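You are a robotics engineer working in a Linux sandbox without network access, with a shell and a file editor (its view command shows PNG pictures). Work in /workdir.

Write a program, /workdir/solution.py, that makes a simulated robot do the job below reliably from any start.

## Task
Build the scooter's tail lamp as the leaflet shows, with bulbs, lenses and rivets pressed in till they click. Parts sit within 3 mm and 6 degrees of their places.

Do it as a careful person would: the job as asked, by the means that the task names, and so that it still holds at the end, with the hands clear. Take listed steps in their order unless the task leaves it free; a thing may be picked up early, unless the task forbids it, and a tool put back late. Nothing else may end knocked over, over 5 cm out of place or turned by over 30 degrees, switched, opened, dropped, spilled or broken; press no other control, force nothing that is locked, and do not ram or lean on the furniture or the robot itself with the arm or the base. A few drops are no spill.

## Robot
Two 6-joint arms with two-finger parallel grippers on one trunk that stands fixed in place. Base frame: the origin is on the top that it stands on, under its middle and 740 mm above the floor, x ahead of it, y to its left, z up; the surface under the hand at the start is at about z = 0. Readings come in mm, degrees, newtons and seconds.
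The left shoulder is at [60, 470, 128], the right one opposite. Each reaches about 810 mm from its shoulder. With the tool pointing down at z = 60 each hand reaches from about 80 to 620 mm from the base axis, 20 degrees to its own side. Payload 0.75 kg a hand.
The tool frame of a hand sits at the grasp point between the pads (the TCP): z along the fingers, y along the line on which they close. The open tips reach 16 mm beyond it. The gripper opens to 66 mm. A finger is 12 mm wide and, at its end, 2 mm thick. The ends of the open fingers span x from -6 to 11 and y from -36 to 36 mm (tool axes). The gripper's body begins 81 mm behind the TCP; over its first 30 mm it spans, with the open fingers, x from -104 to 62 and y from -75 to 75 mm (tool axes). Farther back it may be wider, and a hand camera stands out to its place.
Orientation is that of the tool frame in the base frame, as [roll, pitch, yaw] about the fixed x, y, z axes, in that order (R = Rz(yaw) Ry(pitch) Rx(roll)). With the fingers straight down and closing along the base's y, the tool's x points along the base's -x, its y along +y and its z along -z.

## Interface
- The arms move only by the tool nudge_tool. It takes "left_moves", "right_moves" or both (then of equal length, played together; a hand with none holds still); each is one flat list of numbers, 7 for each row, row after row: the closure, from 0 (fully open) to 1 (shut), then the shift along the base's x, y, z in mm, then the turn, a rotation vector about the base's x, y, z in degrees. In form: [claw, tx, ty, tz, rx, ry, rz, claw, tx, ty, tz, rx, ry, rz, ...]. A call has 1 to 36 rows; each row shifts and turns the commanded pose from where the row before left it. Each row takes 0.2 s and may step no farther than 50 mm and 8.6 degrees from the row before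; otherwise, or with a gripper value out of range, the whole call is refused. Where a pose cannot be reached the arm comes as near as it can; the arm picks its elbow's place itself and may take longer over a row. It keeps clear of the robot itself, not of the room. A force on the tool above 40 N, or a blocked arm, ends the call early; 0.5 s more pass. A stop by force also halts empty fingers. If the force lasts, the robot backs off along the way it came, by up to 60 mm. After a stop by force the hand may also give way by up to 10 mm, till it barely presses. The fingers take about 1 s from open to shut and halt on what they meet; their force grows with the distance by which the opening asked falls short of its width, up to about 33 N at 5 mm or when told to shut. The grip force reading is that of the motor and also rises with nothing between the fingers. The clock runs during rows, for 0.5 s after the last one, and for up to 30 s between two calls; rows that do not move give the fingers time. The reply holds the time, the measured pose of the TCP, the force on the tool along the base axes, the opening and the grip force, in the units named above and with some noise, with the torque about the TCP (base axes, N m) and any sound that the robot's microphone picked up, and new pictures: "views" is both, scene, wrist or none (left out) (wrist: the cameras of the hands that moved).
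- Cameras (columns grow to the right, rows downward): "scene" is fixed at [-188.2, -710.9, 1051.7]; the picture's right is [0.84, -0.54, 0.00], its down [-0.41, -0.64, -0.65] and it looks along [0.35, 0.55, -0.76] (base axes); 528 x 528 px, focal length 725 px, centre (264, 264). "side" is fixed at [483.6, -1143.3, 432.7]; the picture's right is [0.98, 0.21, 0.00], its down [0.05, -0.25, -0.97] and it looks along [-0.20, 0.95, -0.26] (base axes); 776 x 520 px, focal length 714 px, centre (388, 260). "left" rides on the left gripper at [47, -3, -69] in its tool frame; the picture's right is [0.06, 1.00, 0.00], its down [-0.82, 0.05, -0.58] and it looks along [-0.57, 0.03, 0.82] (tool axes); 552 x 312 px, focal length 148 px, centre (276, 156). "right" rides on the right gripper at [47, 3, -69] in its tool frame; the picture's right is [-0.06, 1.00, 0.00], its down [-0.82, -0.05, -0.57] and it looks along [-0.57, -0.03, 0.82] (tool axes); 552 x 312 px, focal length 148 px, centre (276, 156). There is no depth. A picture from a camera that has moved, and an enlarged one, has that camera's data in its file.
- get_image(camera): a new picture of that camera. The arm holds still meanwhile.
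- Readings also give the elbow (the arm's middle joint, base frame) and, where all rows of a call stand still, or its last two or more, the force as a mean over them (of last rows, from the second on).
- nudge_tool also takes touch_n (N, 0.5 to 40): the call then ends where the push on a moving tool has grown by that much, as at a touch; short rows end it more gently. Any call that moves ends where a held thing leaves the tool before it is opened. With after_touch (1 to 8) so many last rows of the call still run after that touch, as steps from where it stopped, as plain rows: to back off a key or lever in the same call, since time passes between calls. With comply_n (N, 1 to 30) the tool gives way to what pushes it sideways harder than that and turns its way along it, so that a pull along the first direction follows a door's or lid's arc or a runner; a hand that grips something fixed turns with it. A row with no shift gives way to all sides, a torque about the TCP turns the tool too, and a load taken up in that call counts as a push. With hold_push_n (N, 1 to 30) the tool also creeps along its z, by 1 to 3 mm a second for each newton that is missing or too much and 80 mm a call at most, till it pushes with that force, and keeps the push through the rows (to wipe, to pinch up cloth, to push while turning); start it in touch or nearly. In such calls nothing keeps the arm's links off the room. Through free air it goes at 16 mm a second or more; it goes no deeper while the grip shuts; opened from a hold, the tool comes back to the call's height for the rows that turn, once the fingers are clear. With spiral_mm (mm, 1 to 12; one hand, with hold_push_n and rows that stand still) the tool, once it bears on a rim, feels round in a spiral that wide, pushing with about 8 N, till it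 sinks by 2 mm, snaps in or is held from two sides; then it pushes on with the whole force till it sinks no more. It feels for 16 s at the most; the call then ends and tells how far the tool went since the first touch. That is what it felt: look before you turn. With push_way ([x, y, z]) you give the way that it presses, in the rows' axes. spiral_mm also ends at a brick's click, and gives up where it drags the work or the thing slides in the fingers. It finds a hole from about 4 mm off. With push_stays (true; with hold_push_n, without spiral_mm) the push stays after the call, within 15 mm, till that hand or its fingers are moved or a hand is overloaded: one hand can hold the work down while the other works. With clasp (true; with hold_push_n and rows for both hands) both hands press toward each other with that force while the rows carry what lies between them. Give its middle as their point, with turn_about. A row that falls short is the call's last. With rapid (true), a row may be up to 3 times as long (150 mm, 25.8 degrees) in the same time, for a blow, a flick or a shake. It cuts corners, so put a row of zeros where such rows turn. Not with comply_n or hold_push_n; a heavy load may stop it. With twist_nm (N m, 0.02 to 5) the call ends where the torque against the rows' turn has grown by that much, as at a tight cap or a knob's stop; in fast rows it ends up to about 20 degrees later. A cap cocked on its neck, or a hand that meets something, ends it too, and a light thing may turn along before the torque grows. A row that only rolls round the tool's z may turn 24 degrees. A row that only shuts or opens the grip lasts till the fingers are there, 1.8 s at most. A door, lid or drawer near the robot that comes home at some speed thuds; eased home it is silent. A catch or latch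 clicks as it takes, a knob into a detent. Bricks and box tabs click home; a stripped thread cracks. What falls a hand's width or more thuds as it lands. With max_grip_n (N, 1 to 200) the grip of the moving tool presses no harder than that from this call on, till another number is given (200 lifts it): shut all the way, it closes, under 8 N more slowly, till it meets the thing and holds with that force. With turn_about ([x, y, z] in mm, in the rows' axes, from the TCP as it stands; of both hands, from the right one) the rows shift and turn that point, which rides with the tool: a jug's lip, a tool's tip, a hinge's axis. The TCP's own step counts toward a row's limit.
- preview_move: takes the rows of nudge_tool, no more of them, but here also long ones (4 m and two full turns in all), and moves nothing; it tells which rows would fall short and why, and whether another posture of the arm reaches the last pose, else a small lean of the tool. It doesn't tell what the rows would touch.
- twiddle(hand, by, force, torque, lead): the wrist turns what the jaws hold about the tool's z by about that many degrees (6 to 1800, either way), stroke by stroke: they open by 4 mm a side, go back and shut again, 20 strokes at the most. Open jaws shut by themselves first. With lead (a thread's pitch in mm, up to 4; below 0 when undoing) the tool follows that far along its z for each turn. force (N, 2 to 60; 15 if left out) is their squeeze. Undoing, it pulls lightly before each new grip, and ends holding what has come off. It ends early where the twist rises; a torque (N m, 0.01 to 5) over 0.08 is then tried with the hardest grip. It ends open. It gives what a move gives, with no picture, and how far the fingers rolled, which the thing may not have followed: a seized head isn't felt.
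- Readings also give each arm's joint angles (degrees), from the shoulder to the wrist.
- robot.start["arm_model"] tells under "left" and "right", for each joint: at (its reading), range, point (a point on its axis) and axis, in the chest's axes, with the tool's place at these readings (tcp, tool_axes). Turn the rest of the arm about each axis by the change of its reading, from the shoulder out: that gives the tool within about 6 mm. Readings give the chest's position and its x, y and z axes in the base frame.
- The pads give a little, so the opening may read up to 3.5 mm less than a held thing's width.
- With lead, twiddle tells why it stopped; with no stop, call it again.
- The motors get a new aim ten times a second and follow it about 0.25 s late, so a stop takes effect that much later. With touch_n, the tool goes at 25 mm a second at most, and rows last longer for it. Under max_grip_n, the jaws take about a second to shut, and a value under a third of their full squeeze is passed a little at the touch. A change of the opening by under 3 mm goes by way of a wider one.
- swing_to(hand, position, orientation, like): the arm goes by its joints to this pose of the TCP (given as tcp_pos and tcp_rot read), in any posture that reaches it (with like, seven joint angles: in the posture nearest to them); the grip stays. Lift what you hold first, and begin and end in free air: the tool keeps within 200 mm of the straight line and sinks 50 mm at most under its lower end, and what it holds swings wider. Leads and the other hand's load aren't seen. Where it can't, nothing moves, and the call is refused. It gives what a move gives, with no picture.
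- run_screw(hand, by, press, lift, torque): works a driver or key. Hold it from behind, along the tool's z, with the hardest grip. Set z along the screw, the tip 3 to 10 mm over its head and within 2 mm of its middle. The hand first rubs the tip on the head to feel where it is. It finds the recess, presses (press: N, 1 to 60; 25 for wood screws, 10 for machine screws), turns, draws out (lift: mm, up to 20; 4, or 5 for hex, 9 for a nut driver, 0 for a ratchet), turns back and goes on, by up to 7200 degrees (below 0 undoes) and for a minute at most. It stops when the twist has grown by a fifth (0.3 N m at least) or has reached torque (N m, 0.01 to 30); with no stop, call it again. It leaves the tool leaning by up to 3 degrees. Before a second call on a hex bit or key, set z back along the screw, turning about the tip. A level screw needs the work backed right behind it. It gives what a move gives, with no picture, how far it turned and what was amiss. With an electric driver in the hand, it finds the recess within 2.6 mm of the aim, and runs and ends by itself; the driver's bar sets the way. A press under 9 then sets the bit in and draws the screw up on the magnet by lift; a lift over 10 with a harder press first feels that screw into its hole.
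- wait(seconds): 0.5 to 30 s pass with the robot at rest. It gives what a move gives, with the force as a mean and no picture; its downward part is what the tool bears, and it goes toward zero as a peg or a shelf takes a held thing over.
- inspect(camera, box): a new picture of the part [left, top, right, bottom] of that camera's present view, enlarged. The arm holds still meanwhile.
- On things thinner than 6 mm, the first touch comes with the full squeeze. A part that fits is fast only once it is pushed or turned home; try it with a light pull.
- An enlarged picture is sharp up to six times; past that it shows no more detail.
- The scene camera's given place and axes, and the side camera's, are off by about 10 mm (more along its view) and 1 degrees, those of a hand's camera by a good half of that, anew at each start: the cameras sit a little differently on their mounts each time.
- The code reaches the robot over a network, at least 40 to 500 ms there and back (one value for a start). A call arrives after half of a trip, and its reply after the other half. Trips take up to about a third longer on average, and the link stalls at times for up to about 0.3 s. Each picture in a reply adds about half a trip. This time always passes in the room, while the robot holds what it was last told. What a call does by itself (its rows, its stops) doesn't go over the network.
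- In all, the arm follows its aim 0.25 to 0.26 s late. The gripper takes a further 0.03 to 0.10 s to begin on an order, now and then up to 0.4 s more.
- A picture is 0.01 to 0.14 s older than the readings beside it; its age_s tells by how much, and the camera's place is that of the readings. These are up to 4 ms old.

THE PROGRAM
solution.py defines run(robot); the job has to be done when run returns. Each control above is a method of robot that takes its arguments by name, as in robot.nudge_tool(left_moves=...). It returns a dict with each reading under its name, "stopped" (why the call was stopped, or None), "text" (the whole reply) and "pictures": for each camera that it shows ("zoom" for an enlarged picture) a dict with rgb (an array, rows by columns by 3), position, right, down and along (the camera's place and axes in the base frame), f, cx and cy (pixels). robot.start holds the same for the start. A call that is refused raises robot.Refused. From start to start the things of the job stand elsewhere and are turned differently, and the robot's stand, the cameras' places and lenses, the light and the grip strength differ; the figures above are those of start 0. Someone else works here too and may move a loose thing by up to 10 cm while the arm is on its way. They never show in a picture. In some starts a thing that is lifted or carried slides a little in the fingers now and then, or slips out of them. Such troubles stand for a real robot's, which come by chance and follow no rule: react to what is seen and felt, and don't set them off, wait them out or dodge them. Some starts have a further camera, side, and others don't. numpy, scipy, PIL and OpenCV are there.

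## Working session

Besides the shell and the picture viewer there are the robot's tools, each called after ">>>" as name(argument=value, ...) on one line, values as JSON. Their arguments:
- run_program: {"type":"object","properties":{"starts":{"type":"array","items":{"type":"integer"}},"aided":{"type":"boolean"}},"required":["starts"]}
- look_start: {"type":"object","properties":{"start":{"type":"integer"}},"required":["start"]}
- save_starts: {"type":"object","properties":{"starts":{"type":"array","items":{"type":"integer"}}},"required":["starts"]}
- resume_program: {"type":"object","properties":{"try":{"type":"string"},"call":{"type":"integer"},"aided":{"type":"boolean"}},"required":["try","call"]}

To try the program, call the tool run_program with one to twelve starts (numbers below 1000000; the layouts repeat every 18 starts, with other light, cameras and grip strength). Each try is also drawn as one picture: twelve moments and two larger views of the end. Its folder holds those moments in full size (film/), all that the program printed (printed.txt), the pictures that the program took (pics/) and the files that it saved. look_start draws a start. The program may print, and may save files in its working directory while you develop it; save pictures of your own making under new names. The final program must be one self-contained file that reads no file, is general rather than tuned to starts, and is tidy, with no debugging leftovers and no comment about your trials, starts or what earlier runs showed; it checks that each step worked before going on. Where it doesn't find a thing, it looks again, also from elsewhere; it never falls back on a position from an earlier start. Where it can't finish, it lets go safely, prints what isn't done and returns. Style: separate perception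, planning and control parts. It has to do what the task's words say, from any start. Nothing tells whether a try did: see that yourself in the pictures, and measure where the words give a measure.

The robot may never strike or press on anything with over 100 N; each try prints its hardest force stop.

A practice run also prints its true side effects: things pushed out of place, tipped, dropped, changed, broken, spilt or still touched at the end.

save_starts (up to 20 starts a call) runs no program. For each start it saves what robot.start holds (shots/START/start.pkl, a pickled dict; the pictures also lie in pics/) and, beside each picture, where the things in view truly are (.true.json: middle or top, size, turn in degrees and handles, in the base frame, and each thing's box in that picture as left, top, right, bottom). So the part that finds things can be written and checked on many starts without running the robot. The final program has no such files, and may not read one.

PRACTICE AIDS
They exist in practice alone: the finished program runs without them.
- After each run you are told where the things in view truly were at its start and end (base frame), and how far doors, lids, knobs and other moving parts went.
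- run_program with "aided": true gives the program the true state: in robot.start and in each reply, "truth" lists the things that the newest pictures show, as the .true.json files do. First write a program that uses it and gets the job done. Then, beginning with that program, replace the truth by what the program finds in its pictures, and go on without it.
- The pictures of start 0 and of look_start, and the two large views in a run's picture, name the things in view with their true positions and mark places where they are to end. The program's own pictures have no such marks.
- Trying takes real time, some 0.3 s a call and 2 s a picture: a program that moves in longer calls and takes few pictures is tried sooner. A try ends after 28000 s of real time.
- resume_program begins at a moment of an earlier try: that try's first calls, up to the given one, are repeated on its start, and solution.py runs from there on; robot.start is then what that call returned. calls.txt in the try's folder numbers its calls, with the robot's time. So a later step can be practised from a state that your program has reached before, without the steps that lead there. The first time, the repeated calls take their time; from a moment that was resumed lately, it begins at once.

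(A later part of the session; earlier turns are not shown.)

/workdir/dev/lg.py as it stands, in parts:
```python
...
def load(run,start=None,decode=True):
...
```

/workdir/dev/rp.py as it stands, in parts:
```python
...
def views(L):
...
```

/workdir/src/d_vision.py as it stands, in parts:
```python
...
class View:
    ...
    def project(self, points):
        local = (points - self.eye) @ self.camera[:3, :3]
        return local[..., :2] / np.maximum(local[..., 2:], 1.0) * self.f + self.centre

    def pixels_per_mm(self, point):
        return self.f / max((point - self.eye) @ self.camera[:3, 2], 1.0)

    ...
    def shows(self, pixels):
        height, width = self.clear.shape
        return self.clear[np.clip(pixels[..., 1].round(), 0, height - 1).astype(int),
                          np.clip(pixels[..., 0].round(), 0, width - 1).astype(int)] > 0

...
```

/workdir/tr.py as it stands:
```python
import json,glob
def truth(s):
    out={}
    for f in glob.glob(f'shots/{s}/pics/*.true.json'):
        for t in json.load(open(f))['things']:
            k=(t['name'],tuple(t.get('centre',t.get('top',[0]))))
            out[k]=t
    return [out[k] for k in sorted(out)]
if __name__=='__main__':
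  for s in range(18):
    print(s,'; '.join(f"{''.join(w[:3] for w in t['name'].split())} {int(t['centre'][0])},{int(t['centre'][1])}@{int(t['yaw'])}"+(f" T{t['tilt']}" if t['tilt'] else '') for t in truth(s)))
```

```bash
cd /workdir && cat dev/show.py dev/rp.py dev/trace.py dev/ed.py; cat runs/017_start52/printed.txt | tail -20
```

```text
import sys; from lg import load
a=sys.argv; L=load(a[1],a[2] if a[2]!='-' else None,False); lo=int(a[3]) if len(a)>3 else 0; hi=int(a[4]) if len(a)>4 else 1e9
for e in L:
    if e.get('tag')=='log' and lo<=e['n']<=hi: print(e['n'],e['kw']['s'][:400])
"""helpers to replay logged views"""
from pre import *
import solution as S
from solution import *
from tr import truth
KN=kinds(); BYNAME={k.name:k for k in ORDER}
def views(L):
    out=[]
    for e in L:
        if e['name']=='inspect': p=e['r']['pictures']['zoom']
        if e.get('tag')=='view':
            kw=e['kw']; v=View(p,kw['camera'],kw['grey']); v.tool=kw['tool']; v.n=e['n']; v.side=kw['what']; v.picture=p
            for f in HAND.fingers(kw['w']): v.hide(carry(v.tool,f[f[:,2]>-55]))
            v.fits=[]; out.append(v)
        if e.get('tag')=='fit': out[-1].fits.append(e['kw'])
    return out
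class Stub: pass
def job_at(L,n):
    r=Stub(); r.start=L[0]['r']; j=Job(r); sts=[e for e in L if e.get('tag')=='state']; st=([e for e in sts if e['n']<=n] or sts[:1])[-1]['kw']
    for a,s in zip(j.arms,st['arms']): a.offsets=s[0]
    for c,s in zip(j.cameras.values(),st['cams']): c.mount,c.given_mount,c.given_shift,c.greys=s
    j.bench=Bench(st['housing'],j.arms); j.bench.parts=[Part(BYNAME[k],f,pl) for k,f,pl in st['parts']]
    j.bench.leaflets=[(f,prism(1,0,305,(29,h),(30,0))) for f,h in st['leaf']]
    return j
def calls(L,lo,hi):
    j=job_at(L,lo)
    for e in L:
        if not lo<=e['n']<=hi: continue
        if e.get('tag')=='log': print(e['n'],'   ',e['kw']['s'][:150])
        if e['name']=='nudge_tool':
            a=[a for a in j.arms if a.side+'_moves' in e['kw']][0]; a._read(e['r']); rows=np.reshape(e['kw'][a.side+'_moves'],(-1,7))
            print(e['n'],a.side[0],len(rows),'sum',rows[:,1:4].sum(0).round(1),'pad',carry(a.tool,Hand.PAD).round(1),'w',a.width,'F',a.force.round(),'q',a.motors.round(),e['r'].get('heard') or '',(e['r']['stopped'] or '')[:60])
if __name__=='__main__':
    a=sys.argv; calls(load(a[1],a[2],False),int(a[3]),int(a[4]))
def f1(v): return ' '.join(f'{x:.1f}' for x in np.atleast_1d(v))
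def f0(v): return ' '.join(f'{x:.0f}' for x in np.atleast_1d(v))
_G={}
def _log(*s): 'r' in _G and _G['r'].note('log',s=' '.join(str(x) for x in s))
def _after(owner,name,fn,before=None):
    get,put=(owner.__getitem__,owner.__setitem__) if isinstance(owner,dict) else (lambda n:getattr(owner,n),lambda n,v:setattr(owner,n,v))
    old=get(name)
    def new(*a,**k):
        if before: before(*a,**k)
        r=old(*a,**k)
        if fn: fn(r,*a,**k)
        return r
    put(name,new)
def _state(j):
    P=lambda p:(p.kind.name,p.frame,p.place)
    return dict(arms=[(a.offsets,a.command,a.command_known,a.claw) for a in j.arms],cams=[(c.mount,c.given_mount,c.given_shift,c.greys) for c in j.cameras.values()],housing=j.bench.housing,
      parts=[P(p) for p in j.bench.parts],leaf=[(f,s.half[1]) for f,s in j.bench.leaflets],working=j.working and j.working.side)
_g=globals()
_after(_g,'fit_edges',lambda r,*a,**k:_G.__setitem__('sup',_G.get('sup',[])+[r.support]))
def _sup(): s=_G.pop('sup',[0]); return f'sup {s[0]:.2f}/{max(s):.2f}/{s[-1]:.2f}#{len(s)}'
_clr=lambda *a,**k:_G.pop('sup',0)
_after(HandCamera,'look_at_box',lambda v,c,b:_G['r'].note('view',what=c.arm.side,camera=v.camera,tool=v.tool,w=c.arm.width,grey=np.median(c.greys,0) if c.greys else 0.))
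_after(Job,'calibrate',lambda r,j:_log('housing',f1(j.bench.housing[:3,3]),f1(yaw_of(j.bench.housing)),[len(c.greys) for c in j.cameras.values()]))
_after(_g,'find_parts',lambda r,v,a,k,w,t=0:_log('find',len(v),'views want',len(w),'got',len(r),[(p.kind.name,f0(p.centre),f0(tilt_of(p.frame)),f'{s:.2f}') for p in r for s in [Sighting(p,v).score(k)] if len(w)<13 or s<.6]))
def _loc(r,p,v,b,l):
    _G['r'].note('fit',what='locate',kind=p.kind.name,guess=p.frame,frame=r); _log('locate',None if r is None else f1(difference(p.frame,r))+f' z {r[2,3]:.1f} like {likeness(p.kind,[v],[r]):.2f}',_sup())
_after(_g,'locate',_loc,_clr)
def _inh(r,k,v,h,b):
    _G['r'].note('fit',what='hand',kind=k.name,guess=v.tool@h,frame=None if r is None else v.tool@r); _log('inhand',None if r is None else f1(difference(pose(Hand.PAD),r@inverse(h)@pose(Hand.PAD))),_sup())
_after(_g,'locate_in_hand',_inh,_clr)
_after(_g,'sits_at',lambda r,p,v,b:(_G['r'].note('fit',what='sits',kind=p.kind.name,guess=p.frame,frame=p.frame),_log('sits' if r else 'NOTSITS',p.kind.name,_sup())),_clr)
_after(Job,'fit_one',None,lambda j,k:(_G['r'].note('state',**_state(j)),_log('==',k.name)))
_after(Job,'take',lambda r,j,p,g:_log('took',g.arm.side,f0(p.centre),'lean',f0(180-tilt_of(g.hold)),'cost',f1(g.cost),'w',g.arm.width))
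def _ph(r,j,goal):
    l=j.load; e=(l.frame-goal)[:3,3]; T=l.arm.tool; y=T[:3,1]; _log('pressed',l.part.kind.name,'err',f1([e@np.cross(UP,y),e@y,e[2]]),'u',f0(carry(inverse(j.bench.housing),goal[:3,3])[0]),'uv',f1((e@j.bench.housing[:3,:3])[:2]),l.arm.side,l.arm.sounds)
_after(Job,'press_home',_ph)
_after(Job,'put_down',None,lambda j,s:_log('PUTDOWN',f0(s[:3,3]),f0(tilt_of(s))))
_print=print
def print(*a,**k): _log('PRINT',*a); _print(*a,**k)
_run=run
def run(robot):
    _G['r']=Rec(robot); t=_tm.process_time(); _run(_G['r']); _log('cpu',round(_tm.process_time()-t))
import glob
def rep(old,new,f=None):
    hits=[g for g in ([f] if f else sorted(glob.glob('/workdir/src/*.py'))) if old in open(g).read()]
    assert len(hits)==1,(hits,old[:70])
    s=open(hits[0]).read(); assert s.count(old)==1,(s.count(old),old[:70]); open(hits[0],'w').write(s.replace(old,new))
def between(a,b,new):
    hits=[g for g in sorted(glob.glob('/workdir/src/*.py')) if a in open(g).read()]
    assert len(hits)==1,(hits,a)
    s=open(hits[0]).read(); assert s.count(a)==1,a; i=s.index(a); j=s.index(b,i+len(a)) if b else len(s); open(hits[0],'w').write(s[:i]+new+s[j:])
red lens: it is not where it was
Cannot finish: no red lens is to be seen
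Not done: red lens not fitted
```

```bash
cd /workdir && ./py dev/show.py 17 52 200 | head -60
```

```text
205 pressed orange lens err -0.4 0.3 0.0 u 76 uv -0.2 -0.5 left ['snap']
208 sits orange lens sup 0.97/0.97/0.97#1
208 == orange lens
210 locate -0.3 -1.0 2.5 -0.0 -0.0 -0.0 z -1.3 like 0.83 sup 0.91/0.91/0.91#2
212 took left 411 110 23 lean 20 cost 3.3 w 44.8
215 inhand 0.3 -0.2 -0.3 -0.4 0.1 0.2 sup 0.80/0.80/0.80#1
221 pressed orange lens err -0.4 0.3 -0.2 u -76 uv -0.3 -0.4 left ['snap']
224 sits orange lens sup 0.94/0.94/0.94#1
224 == red lens
226 locate 0.1 -0.3 0.4 0.0 0.0 -0.5 z -1.5 like 0.94 sup 0.83/0.84/0.84#2
228 took left 425 198 22 lean 10 cost 3.0 w 44.8
231 inhand -0.1 -0.0 -1.5 -0.0 0.4 0.0 sup 0.70/0.70/0.70#1
237 pressed red lens err -0.3 -0.3 0.9 u 0 uv -0.3 0.3 left ['snap']
240 sits red lens sup 0.83/0.83/0.83#1
240 == surround
243 locate 0.8 -0.3 -0.7 0.0 -0.0 -0.0 z -1.2 like 0.77 sup 0.82/0.82/0.82#2
245 took right 461 -194 5 lean 10 cost 7.7 w 54.2
248 inhand 0.1 0.1 0.1 -0.3 0.0 0.1 sup 0.86/0.86/0.86#1
253 pressed surround err -0.3 0.3 0.6 u 0 uv 0.3 0.3 right []
256 sits surround sup 0.79/0.79/0.79#1
256 == rivet
258 locate -0.2 0.7 -0.5 0.0 0.0 0.0 z -0.6 like 0.98 sup 0.98/1.00/1.00#2
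260 took right 188 -228 11 lean 10 cost 9.0 w 14.6
263 inhand 0.5 0.1 -0.5 -0.1 0.0 -0.0 sup 0.86/0.86/0.86#1
268 pressed rivet err 0.5 0.0 0.0 u 117 uv -0.5 0.0 right ['snap']
271 sits rivet sup 0.62/0.62/0.62#1
271 == rivet
273 locate -0.3 0.2 -0.8 0.0 -0.0 -0.0 z -0.6 like 0.88 sup 0.89/0.89/0.89#2
275 took right 229 -149 11 lean 20 cost 11.6 w 14.2
278 inhand 0.3 0.1 -0.4 -0.3 0.3 0.1 sup 0.87/0.87/0.87#1
283 pressed rivet err 0.7 0.1 0.2 u -117 uv -0.7 0.1 right ['snap']
286 sits rivet sup 0.84/0.84/0.84#1
288 sits surround sup 0.66/0.66/0.66#1
288 sits orange lens sup 0.87/0.87/0.87#1
288 NOTSITS red lens sup 0.05/0.05/0.05#1
288 sits rivet sup 0.69/0.69/0.69#1
288 sits rivet sup 0.80/0.80/0.80#1
288 sits orange lens sup 0.77/0.77/0.77#1
288 == red lens
291 locate None sup 0.02/0.26/0.02#6
291 PRINT red lens: it is not where it was
291 == red lens
296 find 2 views want 1 got 0 []
305 find 4 views want 1 got 0 []
333 find 13 views want 1 got 0 []
361 find 13 views want 1 got 0 []
390 find 13 views want 1 got 0 []
390 PRINT Cannot finish: no red lens is to be seen
391 PRINT Not done: red lens not fitted
391 cpu 137
```

View /workdir/runs/017_start52/film.png

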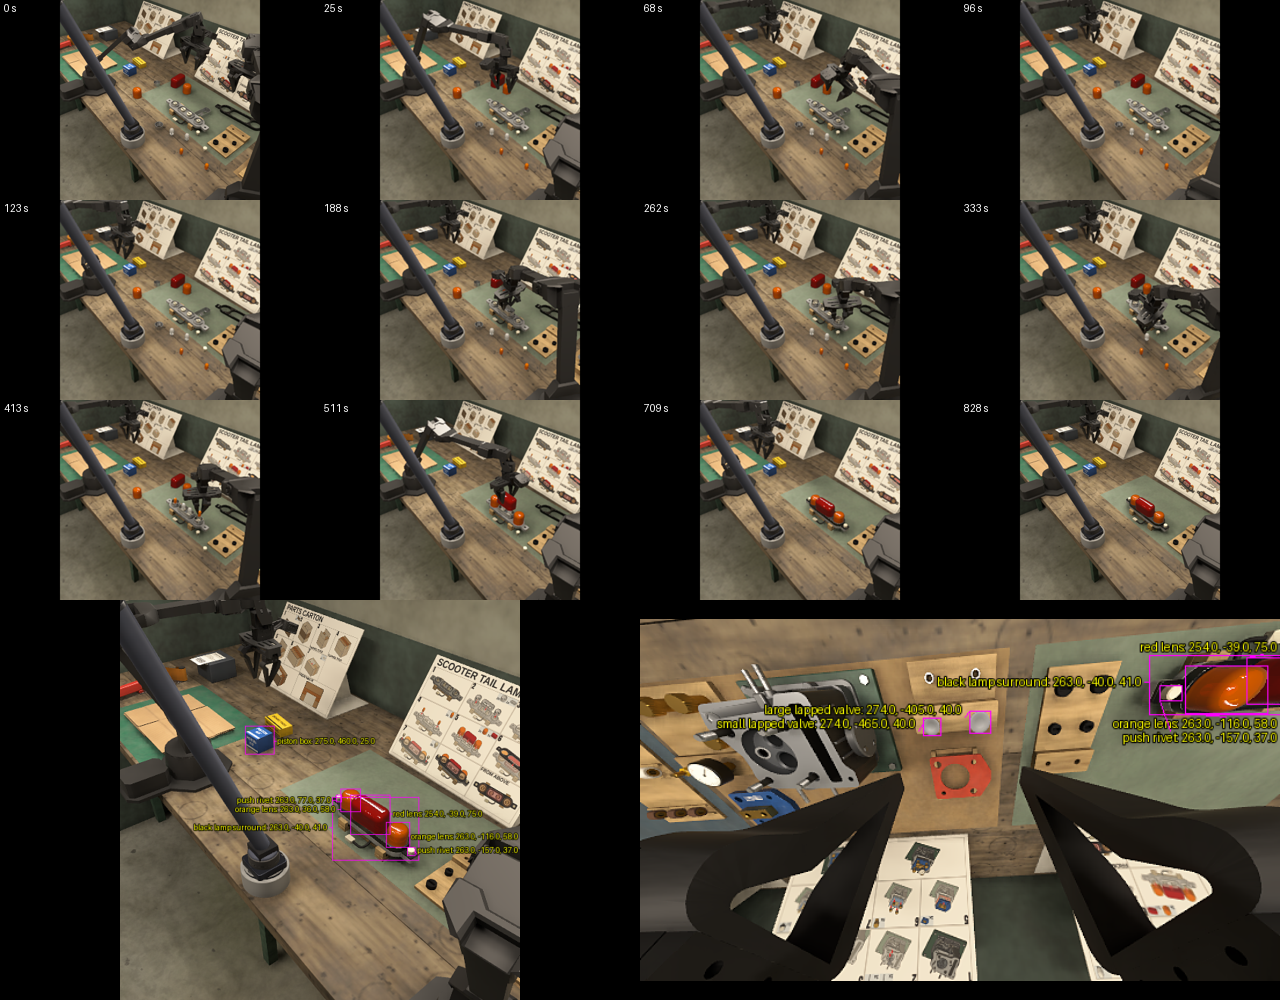

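```bash
cd /workdir && ./py dev/rp.py 17 52 232 290
```

```text
232 l 10 sum [  0.4  -1.3 -40.5] pad [261.  -38.6  64.1] w 44.8 F [-2.  3. -2.] q [-68.  47.  56.  -3.  67.  21.]  
233 l 2 sum [0. 0. 0.] pad [262.7 -41.2  66.1] w 44.8 F [ 1. -1. -0.] q [-68.  47.  56.  -3.  67.  21.]  
234 l 8 sum [ 0.1 -0.2 -7.5] pad [262.4 -40.4  58.1] w 44.8 F [ 0. -0. -0.] q [-68.  47.  56.  -3.  66.  22.]  
235 l 4 sum [ 0.  -0.1 -3.3] pad [262.4 -40.2  55.8] w 44.8 F [ 0. -0. -2.] q [-68.  47.  57.  -3.  65.  21.] snap 
236 l 4 sum [ -2.2   5.8 -18.4] pad [262.4 -40.3  55.7] w 44.8 F [ 1. -2.  9.] q [-68.  47.  57.  -3.  65.  21.]  
237 l 3 sum [ 1.9 -5.9 19.2] pad [262.4 -40.3  55.8] w 44.8 F [ 0. -1. -2.] q [-68.  47.  57.  -3.  65.  21.]  
237     pressed red lens err -0.3 -0.3 0.9 u 0 uv -0.3 0.3 left ['snap']
238 l 3 sum [0. 0. 0.] pad [262.4 -40.2  55.8] w 51.8 F [ 0. -1. -1.] q [-68.  47.  57.  -3.  65.  21.]  
239 l 10 sum [-0.5  1.6 52. ] pad [262.9 -41.3 108.2] w 51.8 F [ 1. -5.  1.] q [-68.  45.  50.  -3.  73.  21.]  
240     sits red lens sup 0.83/0.83/0.83#1
240     == surround
241 l 19 sum [ 23.6 477.9 101.4] pad [278.5 431.3 220.7] w 65.9 F [-1.  1. -1.] q [-11. -14. 103.   1.  90. -13.]  
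242 r 20 sum [ 185.3  234.9 -145.8] pad [ 460.5 -193.    66.3] w 66.1 F [ 2.  2. -0.] q [ 30.  38.  71.  11.  68. -72.]  
243     locate 0.8 -0.3 -0.7 0.0 -0.0 -0.0 z -1.2 like 0.77 sup 0.82/0.82/0.82#2
244 r 13 sum [  1.9   1.5 -56.9] pad [ 461.3 -193.5    9.4] w 66.1 F [-0. -0.  1.] q [ 30.  42.  75.  12.  60. -74.]  
245 r 3 sum [0. 0. 0.] pad [ 460.5 -193.8    9.5] w 54.2 F [-0. -0. -0.] q [ 30.  42.  75.  12.  60. -74.]  
245     took right 461 -194 5 lean 10 cost 7.7 w 54.2
246 r 10 sum [-2.6 -0.6 59.9] pad [ 460.7 -193.9   67.2] w 54.2 F [ 2.  0. -1.] q [ 30.  38.  70.  11.  69. -72.]  
247 r 20 sum [-198.5  155.    28.4] pad [261.1 -38.6  97. ] w 54.2 F [ 0. -1. -0.] q [ 62.  31.  75.   7.  65. -32.]  
248     inhand 0.1 0.1 0.1 -0.3 0.0 0.1 sup 0.86/0.86/0.86#1
249 r 7 sum [  0.4   0.5 -15.2] pad [262.5 -39.7  83.3] w 54.2 F [ 0. -1. -1.] q [ 62.  32.  77.   6.  63. -33.]  
250 r 8 sum [ 0.2  0.2 -7.5] pad [262.5 -39.7  74.7] w 54.2 F [-0. -0. -2.] q [ 62.  32.  78.   6.  61. -33.]  
251 r 13 sum [  0.6   0.7 -32. ] pad [262.4 -39.2  44.7] w 54.2 F [-1. -1. -0.] q [ 62.  35.  80.   7.  57. -34.]  
252 r 4 sum [-1.9 -3.6 -9.9] pad [262.9 -38.8  44.4] w 54.2 F [ 0. -1.  5.] q [ 62.  35.  81.   7.  56. -33.]  
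253 r 3 sum [ 1.9  4.  10.6] pad [262.5 -39.   44.4] w 54.2 F [-0. -1.  0.] q [ 62.  35.  80.   7.  57. -33.]  
253     pressed surround err -0.3 0.3 0.6 u 0 uv 0.3 0.3 right []
254 r 3 sum [0. 0. 0.] pad [263.5 -37.7  44.5] w 62.1 F [ 1.  1. -0.] q [ 62.  35.  80.   7.  56. -33.]  
255 r 8 sum [ 0.1  0.4 28.6] pad [263.4 -37.2  72.1] w 62.1 F [1. 1. 0.] q [ 62.  33.  78.   7.  60. -33.]  
256     sits surround sup 0.79/0.79/0.79#1
256     == rivet
257 r 15 sum [ -75.7 -190.2  -15.2] pad [ 188.1 -227.7   65.9] w 45.2 F [ 0.  1. -0.] q [ 62.  -3. 125.   1.  48.  -0.] pop 
258     locate -0.2 0.7 -0.5 0.0 0.0 0.0 z -0.6 like 0.98 sup 0.98/1.00/1.00#2
259 r 12 sum [  0.6   1.1 -43.6] pad [ 187.9 -228.4   22.1] w 30.1 F [ 0. -1. -1.] q [ 62.   4. 129.   1.  38.  -0.]  
260 r 3 sum [0. 0. 0.] pad [ 188.3 -228.7   22.2] w 14.6 F [-0. -1. -0.] q [ 62.   4. 129.   0.  38.  -0.]  
260     took right 188 -228 11 lean 10 cost 9.0 w 14.6
261 r 10 sum [-1.2 -1.4 58.8] pad [ 188.1 -228.6   80. ] w 14.6 F [-0.  0. -0.] q [ 62.  -4. 123.   1.  52.  -1.]  
262 r 23 sum [ 74.8 303.6  12.4] pad [261.7  77.   76.6] w 14.6 F [2. 4. 0.] q [ 68.  56.  37.   5.  79. -26.]  
263     inhand 0.5 0.1 -0.5 -0.1 0.0 -0.0 sup 0.86/0.86/0.86#1
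264 r 8 sum [  0.5   1.4 -22.2] pad [261.7  76.2  56.4] w 14.6 F [-1. -3. -2.] q [ 68.  56.  40.   5.  75. -26.]  
265 r 7 sum [ 0.1  0.2 -7.5] pad [261.9  77.1  50. ] w 14.6 F [2. 2. 0.] q [ 68.  56.  41.   5.  74. -26.]  
266 r 4 sum [ 0.1  0.1 -3.3] pad [262.   76.8  46.8] w 14.6 F [-2. -0. -1.] q [ 68.  56.  42.   5.  73. -26.] snap 
267 r 4 sum [ -2.1  -5.5 -20.8] pad [261.9  76.8  46.8] w 14.6 F [-1. -2.  9.] q [ 68.  56.  42.   5.  73. -26.]  
268 r 3 sum [ 2.   5.1 20.9] pad [262.   76.8  46.8] w 14.6 F [-1. -3. -4.] q [ 68.  56.  42.   5.  73. -26.]  
268     pressed rivet err 0.5 0.0 0.0 u 117 uv -0.5 0.0 right ['snap']
269 r 3 sum [0. 0. 0.] pad [262.1  76.5  46.9] w 22.5 F [-1. -2. -1.] q [ 68.  56.  42.   5.  73. -26.]  
270 r 8 sum [-0.3 -1.3 27.4] pad [262.8  76.9  75.6] w 22.5 F [4. 3. 0.] q [ 68.  55.  38.   5.  77. -26.]  
271     sits rivet sup 0.62/0.62/0.62#1
271     == rivet
272 r 20 sum [ -33.3 -226.8  -19.9] pad [ 229.  -149.5   66.6] w 45.5 F [ 0. -2. -1.] q [ 71.  13. 110. -21.  49.  67.]  
273     locate -0.3 0.2 -0.8 0.0 -0.0 -0.0 z -0.6 like 0.88 sup 0.89/0.89/0.89#2
274 r 12 sum [  0.6   0.6 -43.3] pad [ 229.  -150.6   22.6] w 30.4 F [ 0. -0.  0.] q [ 71.  18. 113. -25.  41.  72.]  
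275 r 3 sum [0. 0. 0.] pad [ 229.1 -149.7   23. ] w 14.2 F [ 0.  1. -0.] q [ 71.  18. 113. -25.  41.  72.]  
275     took right 229 -149 11 lean 20 cost 11.6 w 14.2
276 r 10 sum [-1.4 -1.1 58.7] pad [ 229.1 -150.3   80.7] w 14.2 F [ 0.  0. -1.] q [ 71.  11. 109. -20.  52.  65.]  
277 r 19 sum [35.3 -5.6  0.9] pad [ 264.5 -157.1   80.9] w 14.2 F [ 1. -0. -0.] q [ 49.  11. 109.  19.  47. -54.]  
278     inhand 0.3 0.1 -0.4 -0.3 0.3 0.1 sup 0.87/0.87/0.87#1
279 r 8 sum [  0.6   0.7 -22.4] pad [ 263.5 -156.1   59. ] w 14.2 F [-0. -1.  0.] q [ 50.  13. 111.  21.  42. -56.]  
280 r 8 sum [ 0.2  0.1 -7.5] pad [ 263.  -157.4   50.7] w 14.2 F [-0. -0. -1.] q [ 50.  14. 112.  21.  41. -57.]  
281 r 4 sum [ 0.   0.  -3.3] pad [ 263.5 -156.7   48.7] w 14.2 F [-0. -1.  2.] q [ 49.  14. 112.  22.  40. -58.]  
282 r 4 sum [ -4.7  -5.5 -10.1] pad [ 263.5 -157.1   47.8] w 14.2 F [ 1. -0.  8.] q [ 49.  14. 112.  22.  40. -58.] snap 
283 r 3 sum [ 4.6  4.8 10.2] pad [ 263.5 -157.1   47.9] w 14.2 F [1. 1. 0.] q [ 49.  14. 112.  22.  40. -58.]  
283     pressed rivet err 0.7 0.1 0.2 u -117 uv -0.7 0.1 right ['snap']
284 r 3 sum [0. 0. 0.] pad [ 263.5 -157.    47.9] w 22.3 F [0. 0. 0.] q [ 49.  14. 112.  22.  40. -58.]  
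285 r 8 sum [-0.6 -0.3 27.5] pad [ 263.4 -157.4   74.4] w 22.3 F [-1. -0. -1.] q [ 49.  11. 110.  20.  45. -55.]  
286     sits rivet sup 0.84/0.84/0.84#1
287 r 19 sum [ 37.1 110.4 137.9] pad [299.9 -40.3 207.7] w 66.1 F [-0. -0. -2.] q [ 58.  44.  33.   7. 107.  57.]  
288     sits surround sup 0.66/0.66/0.66#1
288     sits orange lens sup 0.87/0.87/0.87#1
288     NOTSITS red lens sup 0.05/0.05/0.05#1
288     sits rivet sup 0.69/0.69/0.69#1
288     sits rivet sup 0.80/0.80/0.80#1
288     sits orange lens sup 0.77/0.77/0.77#1
288     == red lens
289 r 16 sum [ -24.6 -383.4    4.2] pad [ 277.4 -430.9  220.9] w 66.1 F [1. 0. 0.] q [  9. -15. 103.   1.  92.   7.]  
290 l 19 sum [ -23.3 -477.3 -102.6] pad [262.1 -41.5 107.2] w 59.9 F [ 1. -4.  0.] q [-68.  46.  50.  -3.  74.  21.]  
```

```bash
cd /workdir && ./py dev/show.py 17 44 250 | head -40; cat src/d_vision.py
```

```text
252 pressed surround err -0.1 0.1 0.6 u 0 uv 0.1 0.1 right []
255 sits surround sup 0.83/0.83/0.83#1
255 == rivet
257 locate 0.3 -0.8 -0.4 0.0 -0.0 -0.0 z -0.7 like 0.89 sup 0.85/0.85/0.85#2
259 took right 85 -209 11 lean 10 cost 7.3 w 14.6
262 inhand 0.4 0.2 -0.2 0.2 0.1 -0.0 sup 0.83/0.83/0.83#1
267 pressed rivet err 0.8 -1.4 0.6 u -117 uv -0.8 -1.4 right ['snap']
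270 sits rivet sup 0.84/0.84/0.84#1
270 == rivet
272 locate None sup 0.00/0.00/0.00#7
272 PRINT rivet: it is not where it was
272 == rivet
276 find 2 views want 1 got 1 [('rivet', '438 -164 12', '180', '0.97')]
276 PRINT rivet: there is no way to take it
276 == rivet
280 find 2 views want 1 got 1 [('rivet', '438 -164 12', '180', '0.93')]
280 PRINT rivet: there is no way to take it
280 == rivet
284 find 2 views want 1 got 0 []
292 find 4 views want 1 got 0 []
319 find 13 views want 1 got 0 []
347 find 13 views want 1 got 1 [('rivet', '439 -164 12', '180', '0.98')]
347 PRINT rivet: there is no way to take it
347 == rivet
352 find 2 views want 1 got 0 []
360 find 4 views want 1 got 0 []
387 find 13 views want 1 got 0 []
415 find 13 views want 1 got 1 [('rivet', '439 -164 12', '180', '0.96')]
415 PRINT rivet: there is no way to take it
415 == rivet
420 find 2 views want 1 got 0 []
428 find 4 views want 1 got 0 []
455 find 13 views want 1 got 0 []
483 find 13 views want 1 got 1 [('rivet', '439 -164 12', '180', '0.96')]
483 PRINT rivet: there is no way to take it
483 == rivet
488 find 2 views want 1 got 0 []
496 find 4 views want 1 got 0 []
523 find 13 views want 1 got 0 []
551 find 13 views want 1 got 1 [('rivet', '438 -164 12', '0', '0.84')]
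# =============================================================================
# Perception
# =============================================================================

class View:
    """A picture with its camera's true pose."""

    def __init__(self, picture, camera, grey=0.0):
        self.rgb = picture["rgb"]
        self.smooth = cv2.GaussianBlur(self.rgb.astype(np.float32), (0, 0), 0.6)
        self.logs = np.log(self.smooth + 20) - np.float32(grey)
        self.ceiling = np.log(247 + 20) - grey
        self.f = picture["f"]
        self.centre = np.array([picture["cx"], picture["cy"]]) - 0.5
        self.camera = camera
        self.clear = np.zeros(self.rgb.shape[:2], np.uint8)
        self.clear[2:-2, 2:-2] = 1

    @property
    def eye(self):
        return self.camera[:3, 3]

    def project(self, points):
        local = (points - self.eye) @ self.camera[:3, :3]
        return local[..., :2] / np.maximum(local[..., 2:], 1.0) * self.f + self.centre

    def pixels_per_mm(self, point):
        return self.f / max((point - self.eye) @ self.camera[:3, 2], 1.0)

    def hide(self, points, margin=2):
        """Leave out what lies behind a convex body."""
        hull = cv2.convexHull(np.clip(self.project(points), -2e4, 2e4).round().astype(np.int32))
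        cv2.fillConvexPoly(self.clear, hull, 0)
        cv2.polylines(self.clear, [hull], True, 0, 2 * margin + 1)

    def without(self, bodies):
        view = copy.copy(self)
        view.clear = self.clear.copy()
        for frame, solid in bodies:
            points = carry(frame, solid.cloud)
            points = points[(points - self.eye) @ self.camera[:3, 2] > 5]
            if len(points):
                view.hide(points)
        return view

    def shows(self, pixels):
        height, width = self.clear.shape
        return self.clear[np.clip(pixels[..., 1].round(), 0, height - 1).astype(int),
                          np.clip(pixels[..., 0].round(), 0, width - 1).astype(int)] > 0

    def has_colour(self, logs, colour):
        """Which of these pixels may be of a colour. An overexposed channel is truly brighter than it reads."""
        most = logs + 0.25 * (logs > self.ceiling)
        (low, high), brightness = np.transpose(colour), logs.mean(-1)
        tinted = (most[..., :2] - logs[..., 1:] > low[:2]) & (logs[..., :2] - most[..., 1:] < high[:2])
        return tinted.all(-1) & (brightness > low[2]) & (brightness < high[2])

    def coloured(self, points, colour):
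        """For each of these points that is in view, whether it has a colour."""
        pixels = self.project(points)
        return self.has_colour(sample(self.logs, pixels[None])[0], colour)[self.shows(pixels)]

    def plan(self, low, high, z):
        """The picture laid on a level plane, one pixel a millimetre, and where it is valid."""
        x, y = np.meshgrid(np.arange(low[0], high[0]), np.arange(low[1], high[1]), indexing="ij")
        pixels = self.project(np.dstack([x, y, np.full(x.shape, z)]))
        return sample(self.logs, pixels), self.shows(pixels)

    def trace(self, edges, frame):
        """Where edges lie in the picture, and their outward directions there."""
        pixels = self.project(carry(frame, edges.points))
        along = self.project(carry(frame, edges.points + 0.05 * edges.along)) - pixels
        outward = self.project(carry(frame, edges.points + 0.05 * edges.outward)) - pixels
        normals = unit(along[:, ::-1] * (1, -1))
        return pixels, normals * np.where((normals * outward).sum(1) < 0, -1, 1)[:, None]

    def nearest_edges(self, pixels, normals, contrast, reach):
        """How far along each normal the picture has a fitting edge, and whether it has one."""
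        steps = np.arange(-np.ceil(reach) - 1, np.ceil(reach) + 1.1, 0.5)
        lines = pixels[:, None] + normals[:, None] * steps[:, None]
        sideways = (normals[:, ::-1] * (1, -1))[:, None]
        profile = sum(sample(self.smooth, lines + k * sideways) for k in (-1.2, 0, 1.2)) / 3
        drop = (profile[:, :-2] - profile[:, 2:]) / (profile.mean(1, keepdims=True) + 20)
        strength, steps = edge_strength(drop, contrast[:, None]), steps[2:-2]
        before, here, after = strength[:, :-2], strength[:, 1:-1], strength[:, 2:]
        peaks = np.where((here >= before) & (here >= after) & (here > 0.025), here, 0)
        best = (np.sqrt(peaks) * np.exp(-0.5 * (steps / reach) ** 2)).argmax(1)
        a, b, c = (values[np.arange(len(best)), best] for values in (before, here, after))
        found = peaks.max(1) > 0
        offsets = np.where(found, steps[best] + 0.25 * (a - c) / np.minimum(a - 2 * b + c, -1e-6), 0)
        return offsets, found & self.shows(pixels + normals * offsets[:, None])


def sample(image, pixels):
    pixels = pixels.astype(np.float32)
    return cv2.remap(image, pixels[..., 0], pixels[..., 1], cv2.INTER_LINEAR, borderMode=cv2.BORDER_REPLICATE)


def edge_strength(drop, contrast):
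    """How well a fall in log colour across an edge agrees with the expected contrast."""
    grey = drop @ BRIGHT
    any_kind = np.sqrt(np.maximum(9 * ((drop * drop) @ BRIGHT) - 8 * grey * grey, 0))
    return np.where(contrast.any(-1), np.einsum("...k,...k->...", drop, contrast), any_kind)


@dataclass
class Fit:
    frame: np.ndarray
    support: float            # the share of the edges in view that the pictures bear out
    shown: float              # the share of the edges that is in view
    information: np.ndarray   # inverse covariance of a nudge of the frame


def fit_edges(shape, views, guess, spread, reach, start=None):
    """Lay a shape's edges on the pictures'. The spread (six numbers, or six nudges) says how sure the guess is."""
    frame = guess if start is None else start
    spread = np.diag(spread) if np.ndim(spread) == 1 else spread
    prior = np.linalg.inv(spread.T @ spread)
    for share in (1.0, 1.0, 0.6, 0.35, 0.2, 0.0, 0.0):
        slopes, gaps, weights, scales, total = [], [], [], [], 0
        for view in views:
            edges = shape.edges(carry(inverse(frame), view.eye))
            pixels, normals = view.trace(edges, frame)
            keep = view.shows(pixels)
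            total += len(edges)
            if not keep.any():
                continue
            edges, pixels, normals = edges[keep], pixels[keep], normals[keep]
            zoom = view.pixels_per_mm(frame[:3, 3])
            window = max(2.0, 0.5 * zoom, share * reach * zoom)
            offsets, found = view.nearest_edges(pixels, normals, edges.contrast, window)
            moved = [view.project(carry(nudged(frame, step), edges.points)) for step in np.eye(6) * 1e-3]
            slopes.append(((np.array(moved) - pixels) * normals).sum(2).T * 1e3)
            gaps.append(offsets)
            weights.append(found)
            scales.append(np.full(len(edges), window / 2))
        if not slopes:
            return Fit(frame, 0.0, 0.0, prior)
        slopes, gaps, found, scales = (np.concatenate(v) for v in (slopes, gaps, weights, scales))
        pull, step = difference(frame, guess), np.zeros(6)
        for widen in (3, 2, 1, 1, 1):
            misfit = (gaps - slopes @ step) / scales
            weight = found / (1 + (misfit / widen) ** 2) ** 2 / scales ** 2
            information = slopes.T @ (slopes * weight[:, None]) + prior
            step = np.linalg.solve(information, slopes.T @ (weight * gaps) + prior @ pull)
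        frame = nudged(frame, step)
    return Fit(frame, np.mean(found & (abs(misfit) < 1)), len(gaps) / total, information)


def peaks_of(image, apart, most):
    """The highest local maxima, as rows and columns."""
    spots = np.argwhere((image == cv2.dilate(image, np.ones((2 * apart + 1,) * 2, np.uint8))) & (image > 0))
    return spots[np.argsort(-image[spots[:, 0], spots[:, 1]])[:most]]


def find_housing(view, expected=None):
    """Fit the housing where it is expected, or else to four bright sockets in a row."""
    if expected is not None:
        fit = fit_edges(HOUSING, [view], expected, (10, 10, 20, 6, 6, 6), 4.0)
        if fit.support > 0.93:
            return fit
    low = view.eye[:2] - 320
    plan, valid = view.plan(low, low + 640, Housing.SOCKET_TOP)
    bright = cv2.morphologyEx(plan.mean(2), cv2.MORPH_CLOSE, np.ones((7, 7), np.uint8))
    ring = cv2.circle(np.zeros((33, 33), np.uint8), (16, 16), 16, 1)
    around = cv2.dilate(cv2.GaussianBlur(plan.mean(2), (0, 0), 2), ring)
    spots = (cv2.GaussianBlur(bright, (0, 0), 3.5) - around) * valid
    peaks = peaks_of(cv2.GaussianBlur(np.maximum(spots, 0), (0, 0), 2), 10, 40)
    inner = (1 - Housing.STOP_AT / Housing.INDICATOR_AT) / 2
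    rows = []
    for a in peaks:
        for b in peaks:
            scale = norm(b - a) / (2 * Housing.INDICATOR_AT)
            if tuple(b[::-1]) > tuple(a[::-1]) and 0.85 < scale < 1.15:
                weakest = min(spots[tuple(np.round(a + (b - a) * s).astype(int))] for s in (0, inner, 1 - inner, 1))
                rows.append((weakest, scale, low + (a + b) / 2, b - a))
    best = Fit(pose(), 0.0, 0.0, np.eye(6))
    for _, scale, middle, way in sorted(rows, key=lambda row: -row[0])[:3]:
        top = view.eye + (np.r_[middle, Housing.SOCKET_TOP] - view.eye) / scale
        guess = flat_pose(*(top - Housing.SOCKET_TOP * UP), np.degrees(np.arctan2(way[1], way[0])))
        for reach in (4.0, 3.0):
            fit = fit_edges(HOUSING, [view], guess, (10, 10, 20, 6, 6, 6), reach)
            guess = fit.frame
        best = max(best, fit, key=lambda f: f.support)
        if best.support > 0.7:
            break
    return best


class HandCamera:
    """Takes pictures with a hand's camera and says where it truly was."""

    def __init__(self, robot, arm):
        self.robot, self.arm = robot, arm
        self.whole = robot.start["pictures"][arm.side]
        self.pairs = []
        self.greys = []     # the housing's colour, as this camera shows it
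        self.note_given_place(robot.start)
        self.mount = self.given_mount

    @staticmethod
    def given_pose(picture):
        u, _, v = np.linalg.svd(np.array([picture["right"], picture["down"], picture["along"]]).T)
        return pose(picture["position"], u @ v)

    def note_given_place(self, reply):
        """Learn how the place that comes with a picture follows from the tool's reading."""
        self.pairs.append((self.arm.reading_in(reply), self.given_pose(reply["pictures"][self.arm.side])))
        terms = np.vstack([np.c_[tool[:3, :3], np.eye(3)] for tool, _ in self.pairs] + [0.1 * np.eye(6)[3:]])
        gaps = np.concatenate([(camera - tool)[:3, 3] for tool, camera in self.pairs] + [np.zeros(3)])
        solution = np.linalg.lstsq(terms, gaps, rcond=None)[0]
        turns = Rotation.from_matrix([(inverse(tool) @ camera)[:3, :3] for tool, camera in self.pairs])
        self.given_mount, self.given_shift = pose(solution[:3], turns.mean().as_matrix()), solution[3:]

    def motors_at(self, picture):
        camera = shifted(self.given_pose(picture), -self.given_shift)
        return self.arm.links.solve(camera @ inverse(self.given_mount))

    def view_of(self, picture):
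        tool = self.arm.links.forward(self.motors_at(picture) + self.arm.offsets)
        view = View(picture, tool @ self.mount, np.median(self.greys, 0) if self.greys else 0.0)
        view.tool, view.picture = tool, picture
        for finger in HAND.fingers(self.arm.width):
            view.hide(carry(tool, finger[finger[:, 2] > -55]))
        return view

    def look(self, points, margin=10.0):
        """An enlarged picture of these points."""
        whole = View(self.whole, self.arm.tool @ self.mount)
        size = np.array(whole.clear.shape[::-1], float)
        pixels = np.clip(whole.project(points), 0, size)
        low, high = pixels.min(0), pixels.max(0)
        extent = high - low + 2 * margin * whole.pixels_per_mm(points.mean(0))
        box = size * np.clip((extent / size).max(), 1 / 6, 0.9)
        corner = np.clip((low + high - box) / 2, 0, size - box)
        return self.look_at_box(np.r_[corner, np.minimum(corner + box, size)])

    def look_wide(self, zoom):
        """The middle of the field that the fingers leave free."""
        height, width = self.whole["rgb"].shape[:2]
        return self.look_at_box((width / 2 * (1 - 1 / zoom), 0, width / 2 * (1 + 1 / zoom), height / zoom))

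    def look_at_box(self, box):
        reply = self.robot.inspect(camera=self.arm.side, box=[float(v) for v in box])
        return self.view_of(reply["pictures"]["zoom"])

    def watching(self, target, distance, rotation, ahead=9.0):
        """The tool pose in which the camera sees a target so many degrees ahead of the fingers' direction."""
        sight = rot((0, -ahead, 0))[:, 2]
        return pose(target - rotation @ (sight * distance + self.mount[:3, 3]), rotation)


class Calibration:
    """Finds the joints' offsets, the cameras' mounts and the housing's pose from pictures of the housing."""

    SPREAD = np.r_[1.0, 0.6, 0.6, 2.5, 2.0, 1.5, 6.0, 6.0, 6.0, 0.5, 0.5, 0.5]
    PLAY = np.diag(np.square([0.15, 0.15, 0.2, 0.06, 0.06, 0.06]))

    def __init__(self, cameras):
        self.cameras = cameras
        self.sightings = []
        self.values = None
        self.housing = None

    def add(self, camera, view, fit):
        weight = np.linalg.cholesky(np.linalg.inv(np.linalg.inv(fit.information) + self.PLAY)).T
        self.sightings.append((camera, view.picture, inverse(view.camera) @ fit.frame, weight))
        deck = view.project(carry(fit.frame, HOUSING.grey))
        if view.shows(deck).any():
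            camera.greys.append(np.median(np.log(sample(view.smooth, deck[None])[0][view.shows(deck)] + 20), 0))
        if self.values is None:
            self.values = np.r_[np.zeros(12 * len(self.cameras)), fit.frame[:2, 3], 0.0, yaw_of(fit.frame)]
        motors = [camera.motors_at(picture) for camera, picture, _, _ in self.sightings]
        self.values = least_squares(self._misfit, self.values, args=(motors,), loss="soft_l1", f_scale=2.5,
                                    x_scale="jac", max_nfev=25, ftol=1e-4).x
        self._apply(self.values)

    def count(self, camera):
        return sum(sighting[0] is camera for sighting in self.sightings)

    def _apply(self, values):
        for camera, own in zip(self.cameras, values[:-4].reshape(-1, 12)):
            camera.arm.offsets, camera.mount = own[:6], nudged(camera.given_mount, own[6:])
        self.housing = flat_pose(*values[-4:])

    def _misfit(self, values, motors):
        self._apply(values)
        terms = [(values[:-4].reshape(-1, 12) / self.SPREAD).ravel(), values[-2:-1] / 1.0]
        for (camera, _, seen, weight), q in zip(self.sightings, motors):
            tool = camera.arm.links.forward(q + camera.arm.offsets)
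            terms.append(weight @ difference(tool @ camera.mount @ seen, self.housing))
        return np.concatenate(terms)
```

View /workdir/runs/017_start44/film.png

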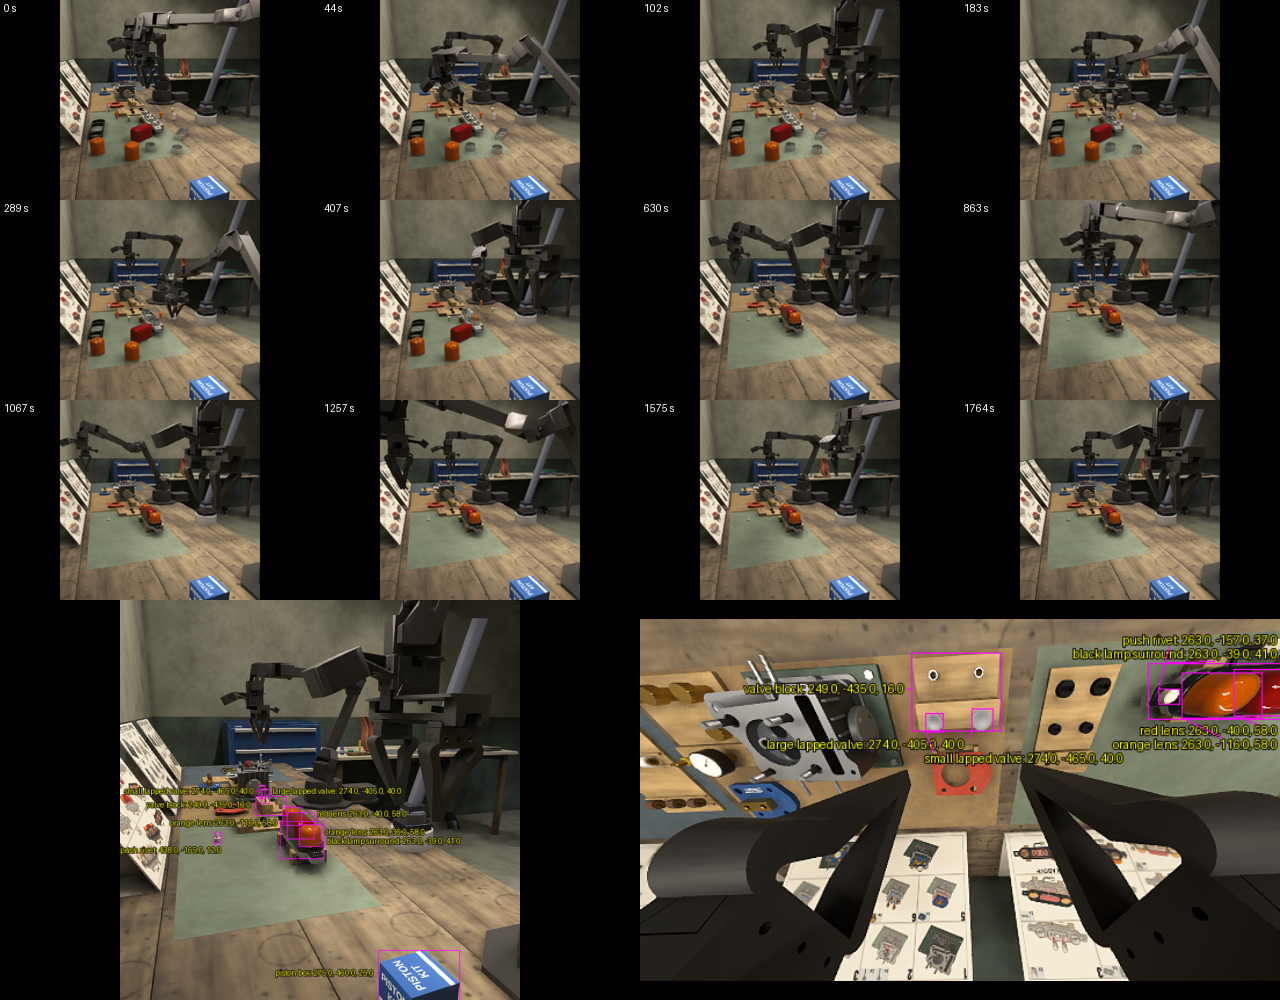

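```bash
cd /workdir && cat dev/pre.py dev/tr.py dev/rec.py build; cat > dev/t1.py <<'E'
from rp import *
L=load('17','44'); V=views(L)
ims=[]
for v in V:
    for P in ([438,-165,12.],[345,-129,12.]):
        if (v.n<100)!=(P[0]==345): continue
        p=v.project(np.array(P))
        if v.shows(p) and (v.n<100 or 272<=v.n<=347):
            s=int(25*v.pixels_per_mm(np.array(P)))
            c=cv2.getRectSubPix(v.rgb,(2*s,2*s),tuple(map(float,p))); c=cv2.resize(c,(200,200),interpolation=cv2.INTER_CUBIC); cv2.putText(c,str(v.n),(2,14),0,.5,(255,255,0)); ims.append(c)
while len(ims)%6: ims.append(ims[0]*0)
cv2.imwrite('v/a.png',np.vstack([np.hstack(ims[i:i+6]) for i in range(0,len(ims),6)])[...,::-1])
E
./py dev/t1.py
```

```text
import sys; sys.path[:0]=['/workdir/dev','/workdir']
import numpy as np,cv2,pickle,json,time
from lg import load
from kin import *
from plot import plot
from mont import mont
np.set_printoptions(precision=2,suppress=True,linewidth=200)
from cam import *
def getviews(L,what=None):
    import solution as S
    out=[]
    for e in L:
        if e['name']=='inspect': p=e['r']['pictures']['zoom']
        if e.get('tag')=='view' and what in(None,e['kw']['what']):
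            v=S.View(p,e['kw']['camera']); v.kw=e['kw']; v.tool=e['kw']['tool']; v.n=e['n']; out.append(v)
    return out
def big(v,s=1,gamma=1):
    return cv2.resize((255*(v.rgb[...,::-1]/255.)**gamma).astype(np.uint8),None,fx=s,fy=s,interpolation=cv2.INTER_CUBIC)
def dots(im,uv,s=1,col=(0,255,0),r=1):
    for u in np.atleast_2d(uv):
        if abs(u).max()<5000: cv2.circle(im,tuple(int(v) for v in np.round(((u+.5)*s-.5)*16)),int(r*16),col,-1,cv2.LINE_AA,4)
    return im
def kinds():
    import solution as S
    return {'long reflector':S.LONG_REFLECTOR,'round reflector':S.ROUND_REFLECTOR,'clear stop bulb':S.CLEAR_BULB,'orange indicator bulb':S.ORANGE_BULB,'red lens':S.RED_LENS,'orange lens':S.ORANGE_LENS,'black lamp surround':S.SURROUND,'push rivet':S.RIVET}
import pickle as _pk, time as _tm, os as _os, cv2 as _cv
class Rec:
    """dev only: records all calls"""
    def __init__(s, robot):
        s._r=robot; s.Refused=robot.Refused; s.start=robot.start; s.n=0
        s.f=open('log.pkl','wb'); s._dump('start',{},robot.start,0)
    def _dump(s,name,kw,r,dt):
        q=dict(r); q["pictures"]={} if _os.environ.get("DRY") else {c:{k:(v if k!='rgb' else _cv.imencode('.png',v)[1]) for k,v in p.items()} for c,p in r.get('pictures',{}).items()}
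        _pk.dump(dict(n=s.n,name=name,kw=kw,r=q,dt=dt),s.f); s.f.flush()
    def note(s,tag,/,**kw):
        _pk.dump(dict(n=s.n,name='note',tag=tag,kw=kw,r={}),s.f); s.f.flush()
    def __getattr__(s,name):
        fn=getattr(s._r,name)
        def call(**kw):
            t=_tm.time(); r=fn(**kw); s.n+=1; s._dump(name,kw,r,_tm.time()-t); return r
        return call
#!/bin/bash
cd /workdir
if [ "$1" = final ]; then cat src/[a-g]_*.py > solution.py; else cat src/[a-g]_*.py dev/rec.py dev/trace.py "$@" > solution.py; ficat: dev/tr.py: No such file or directory
```

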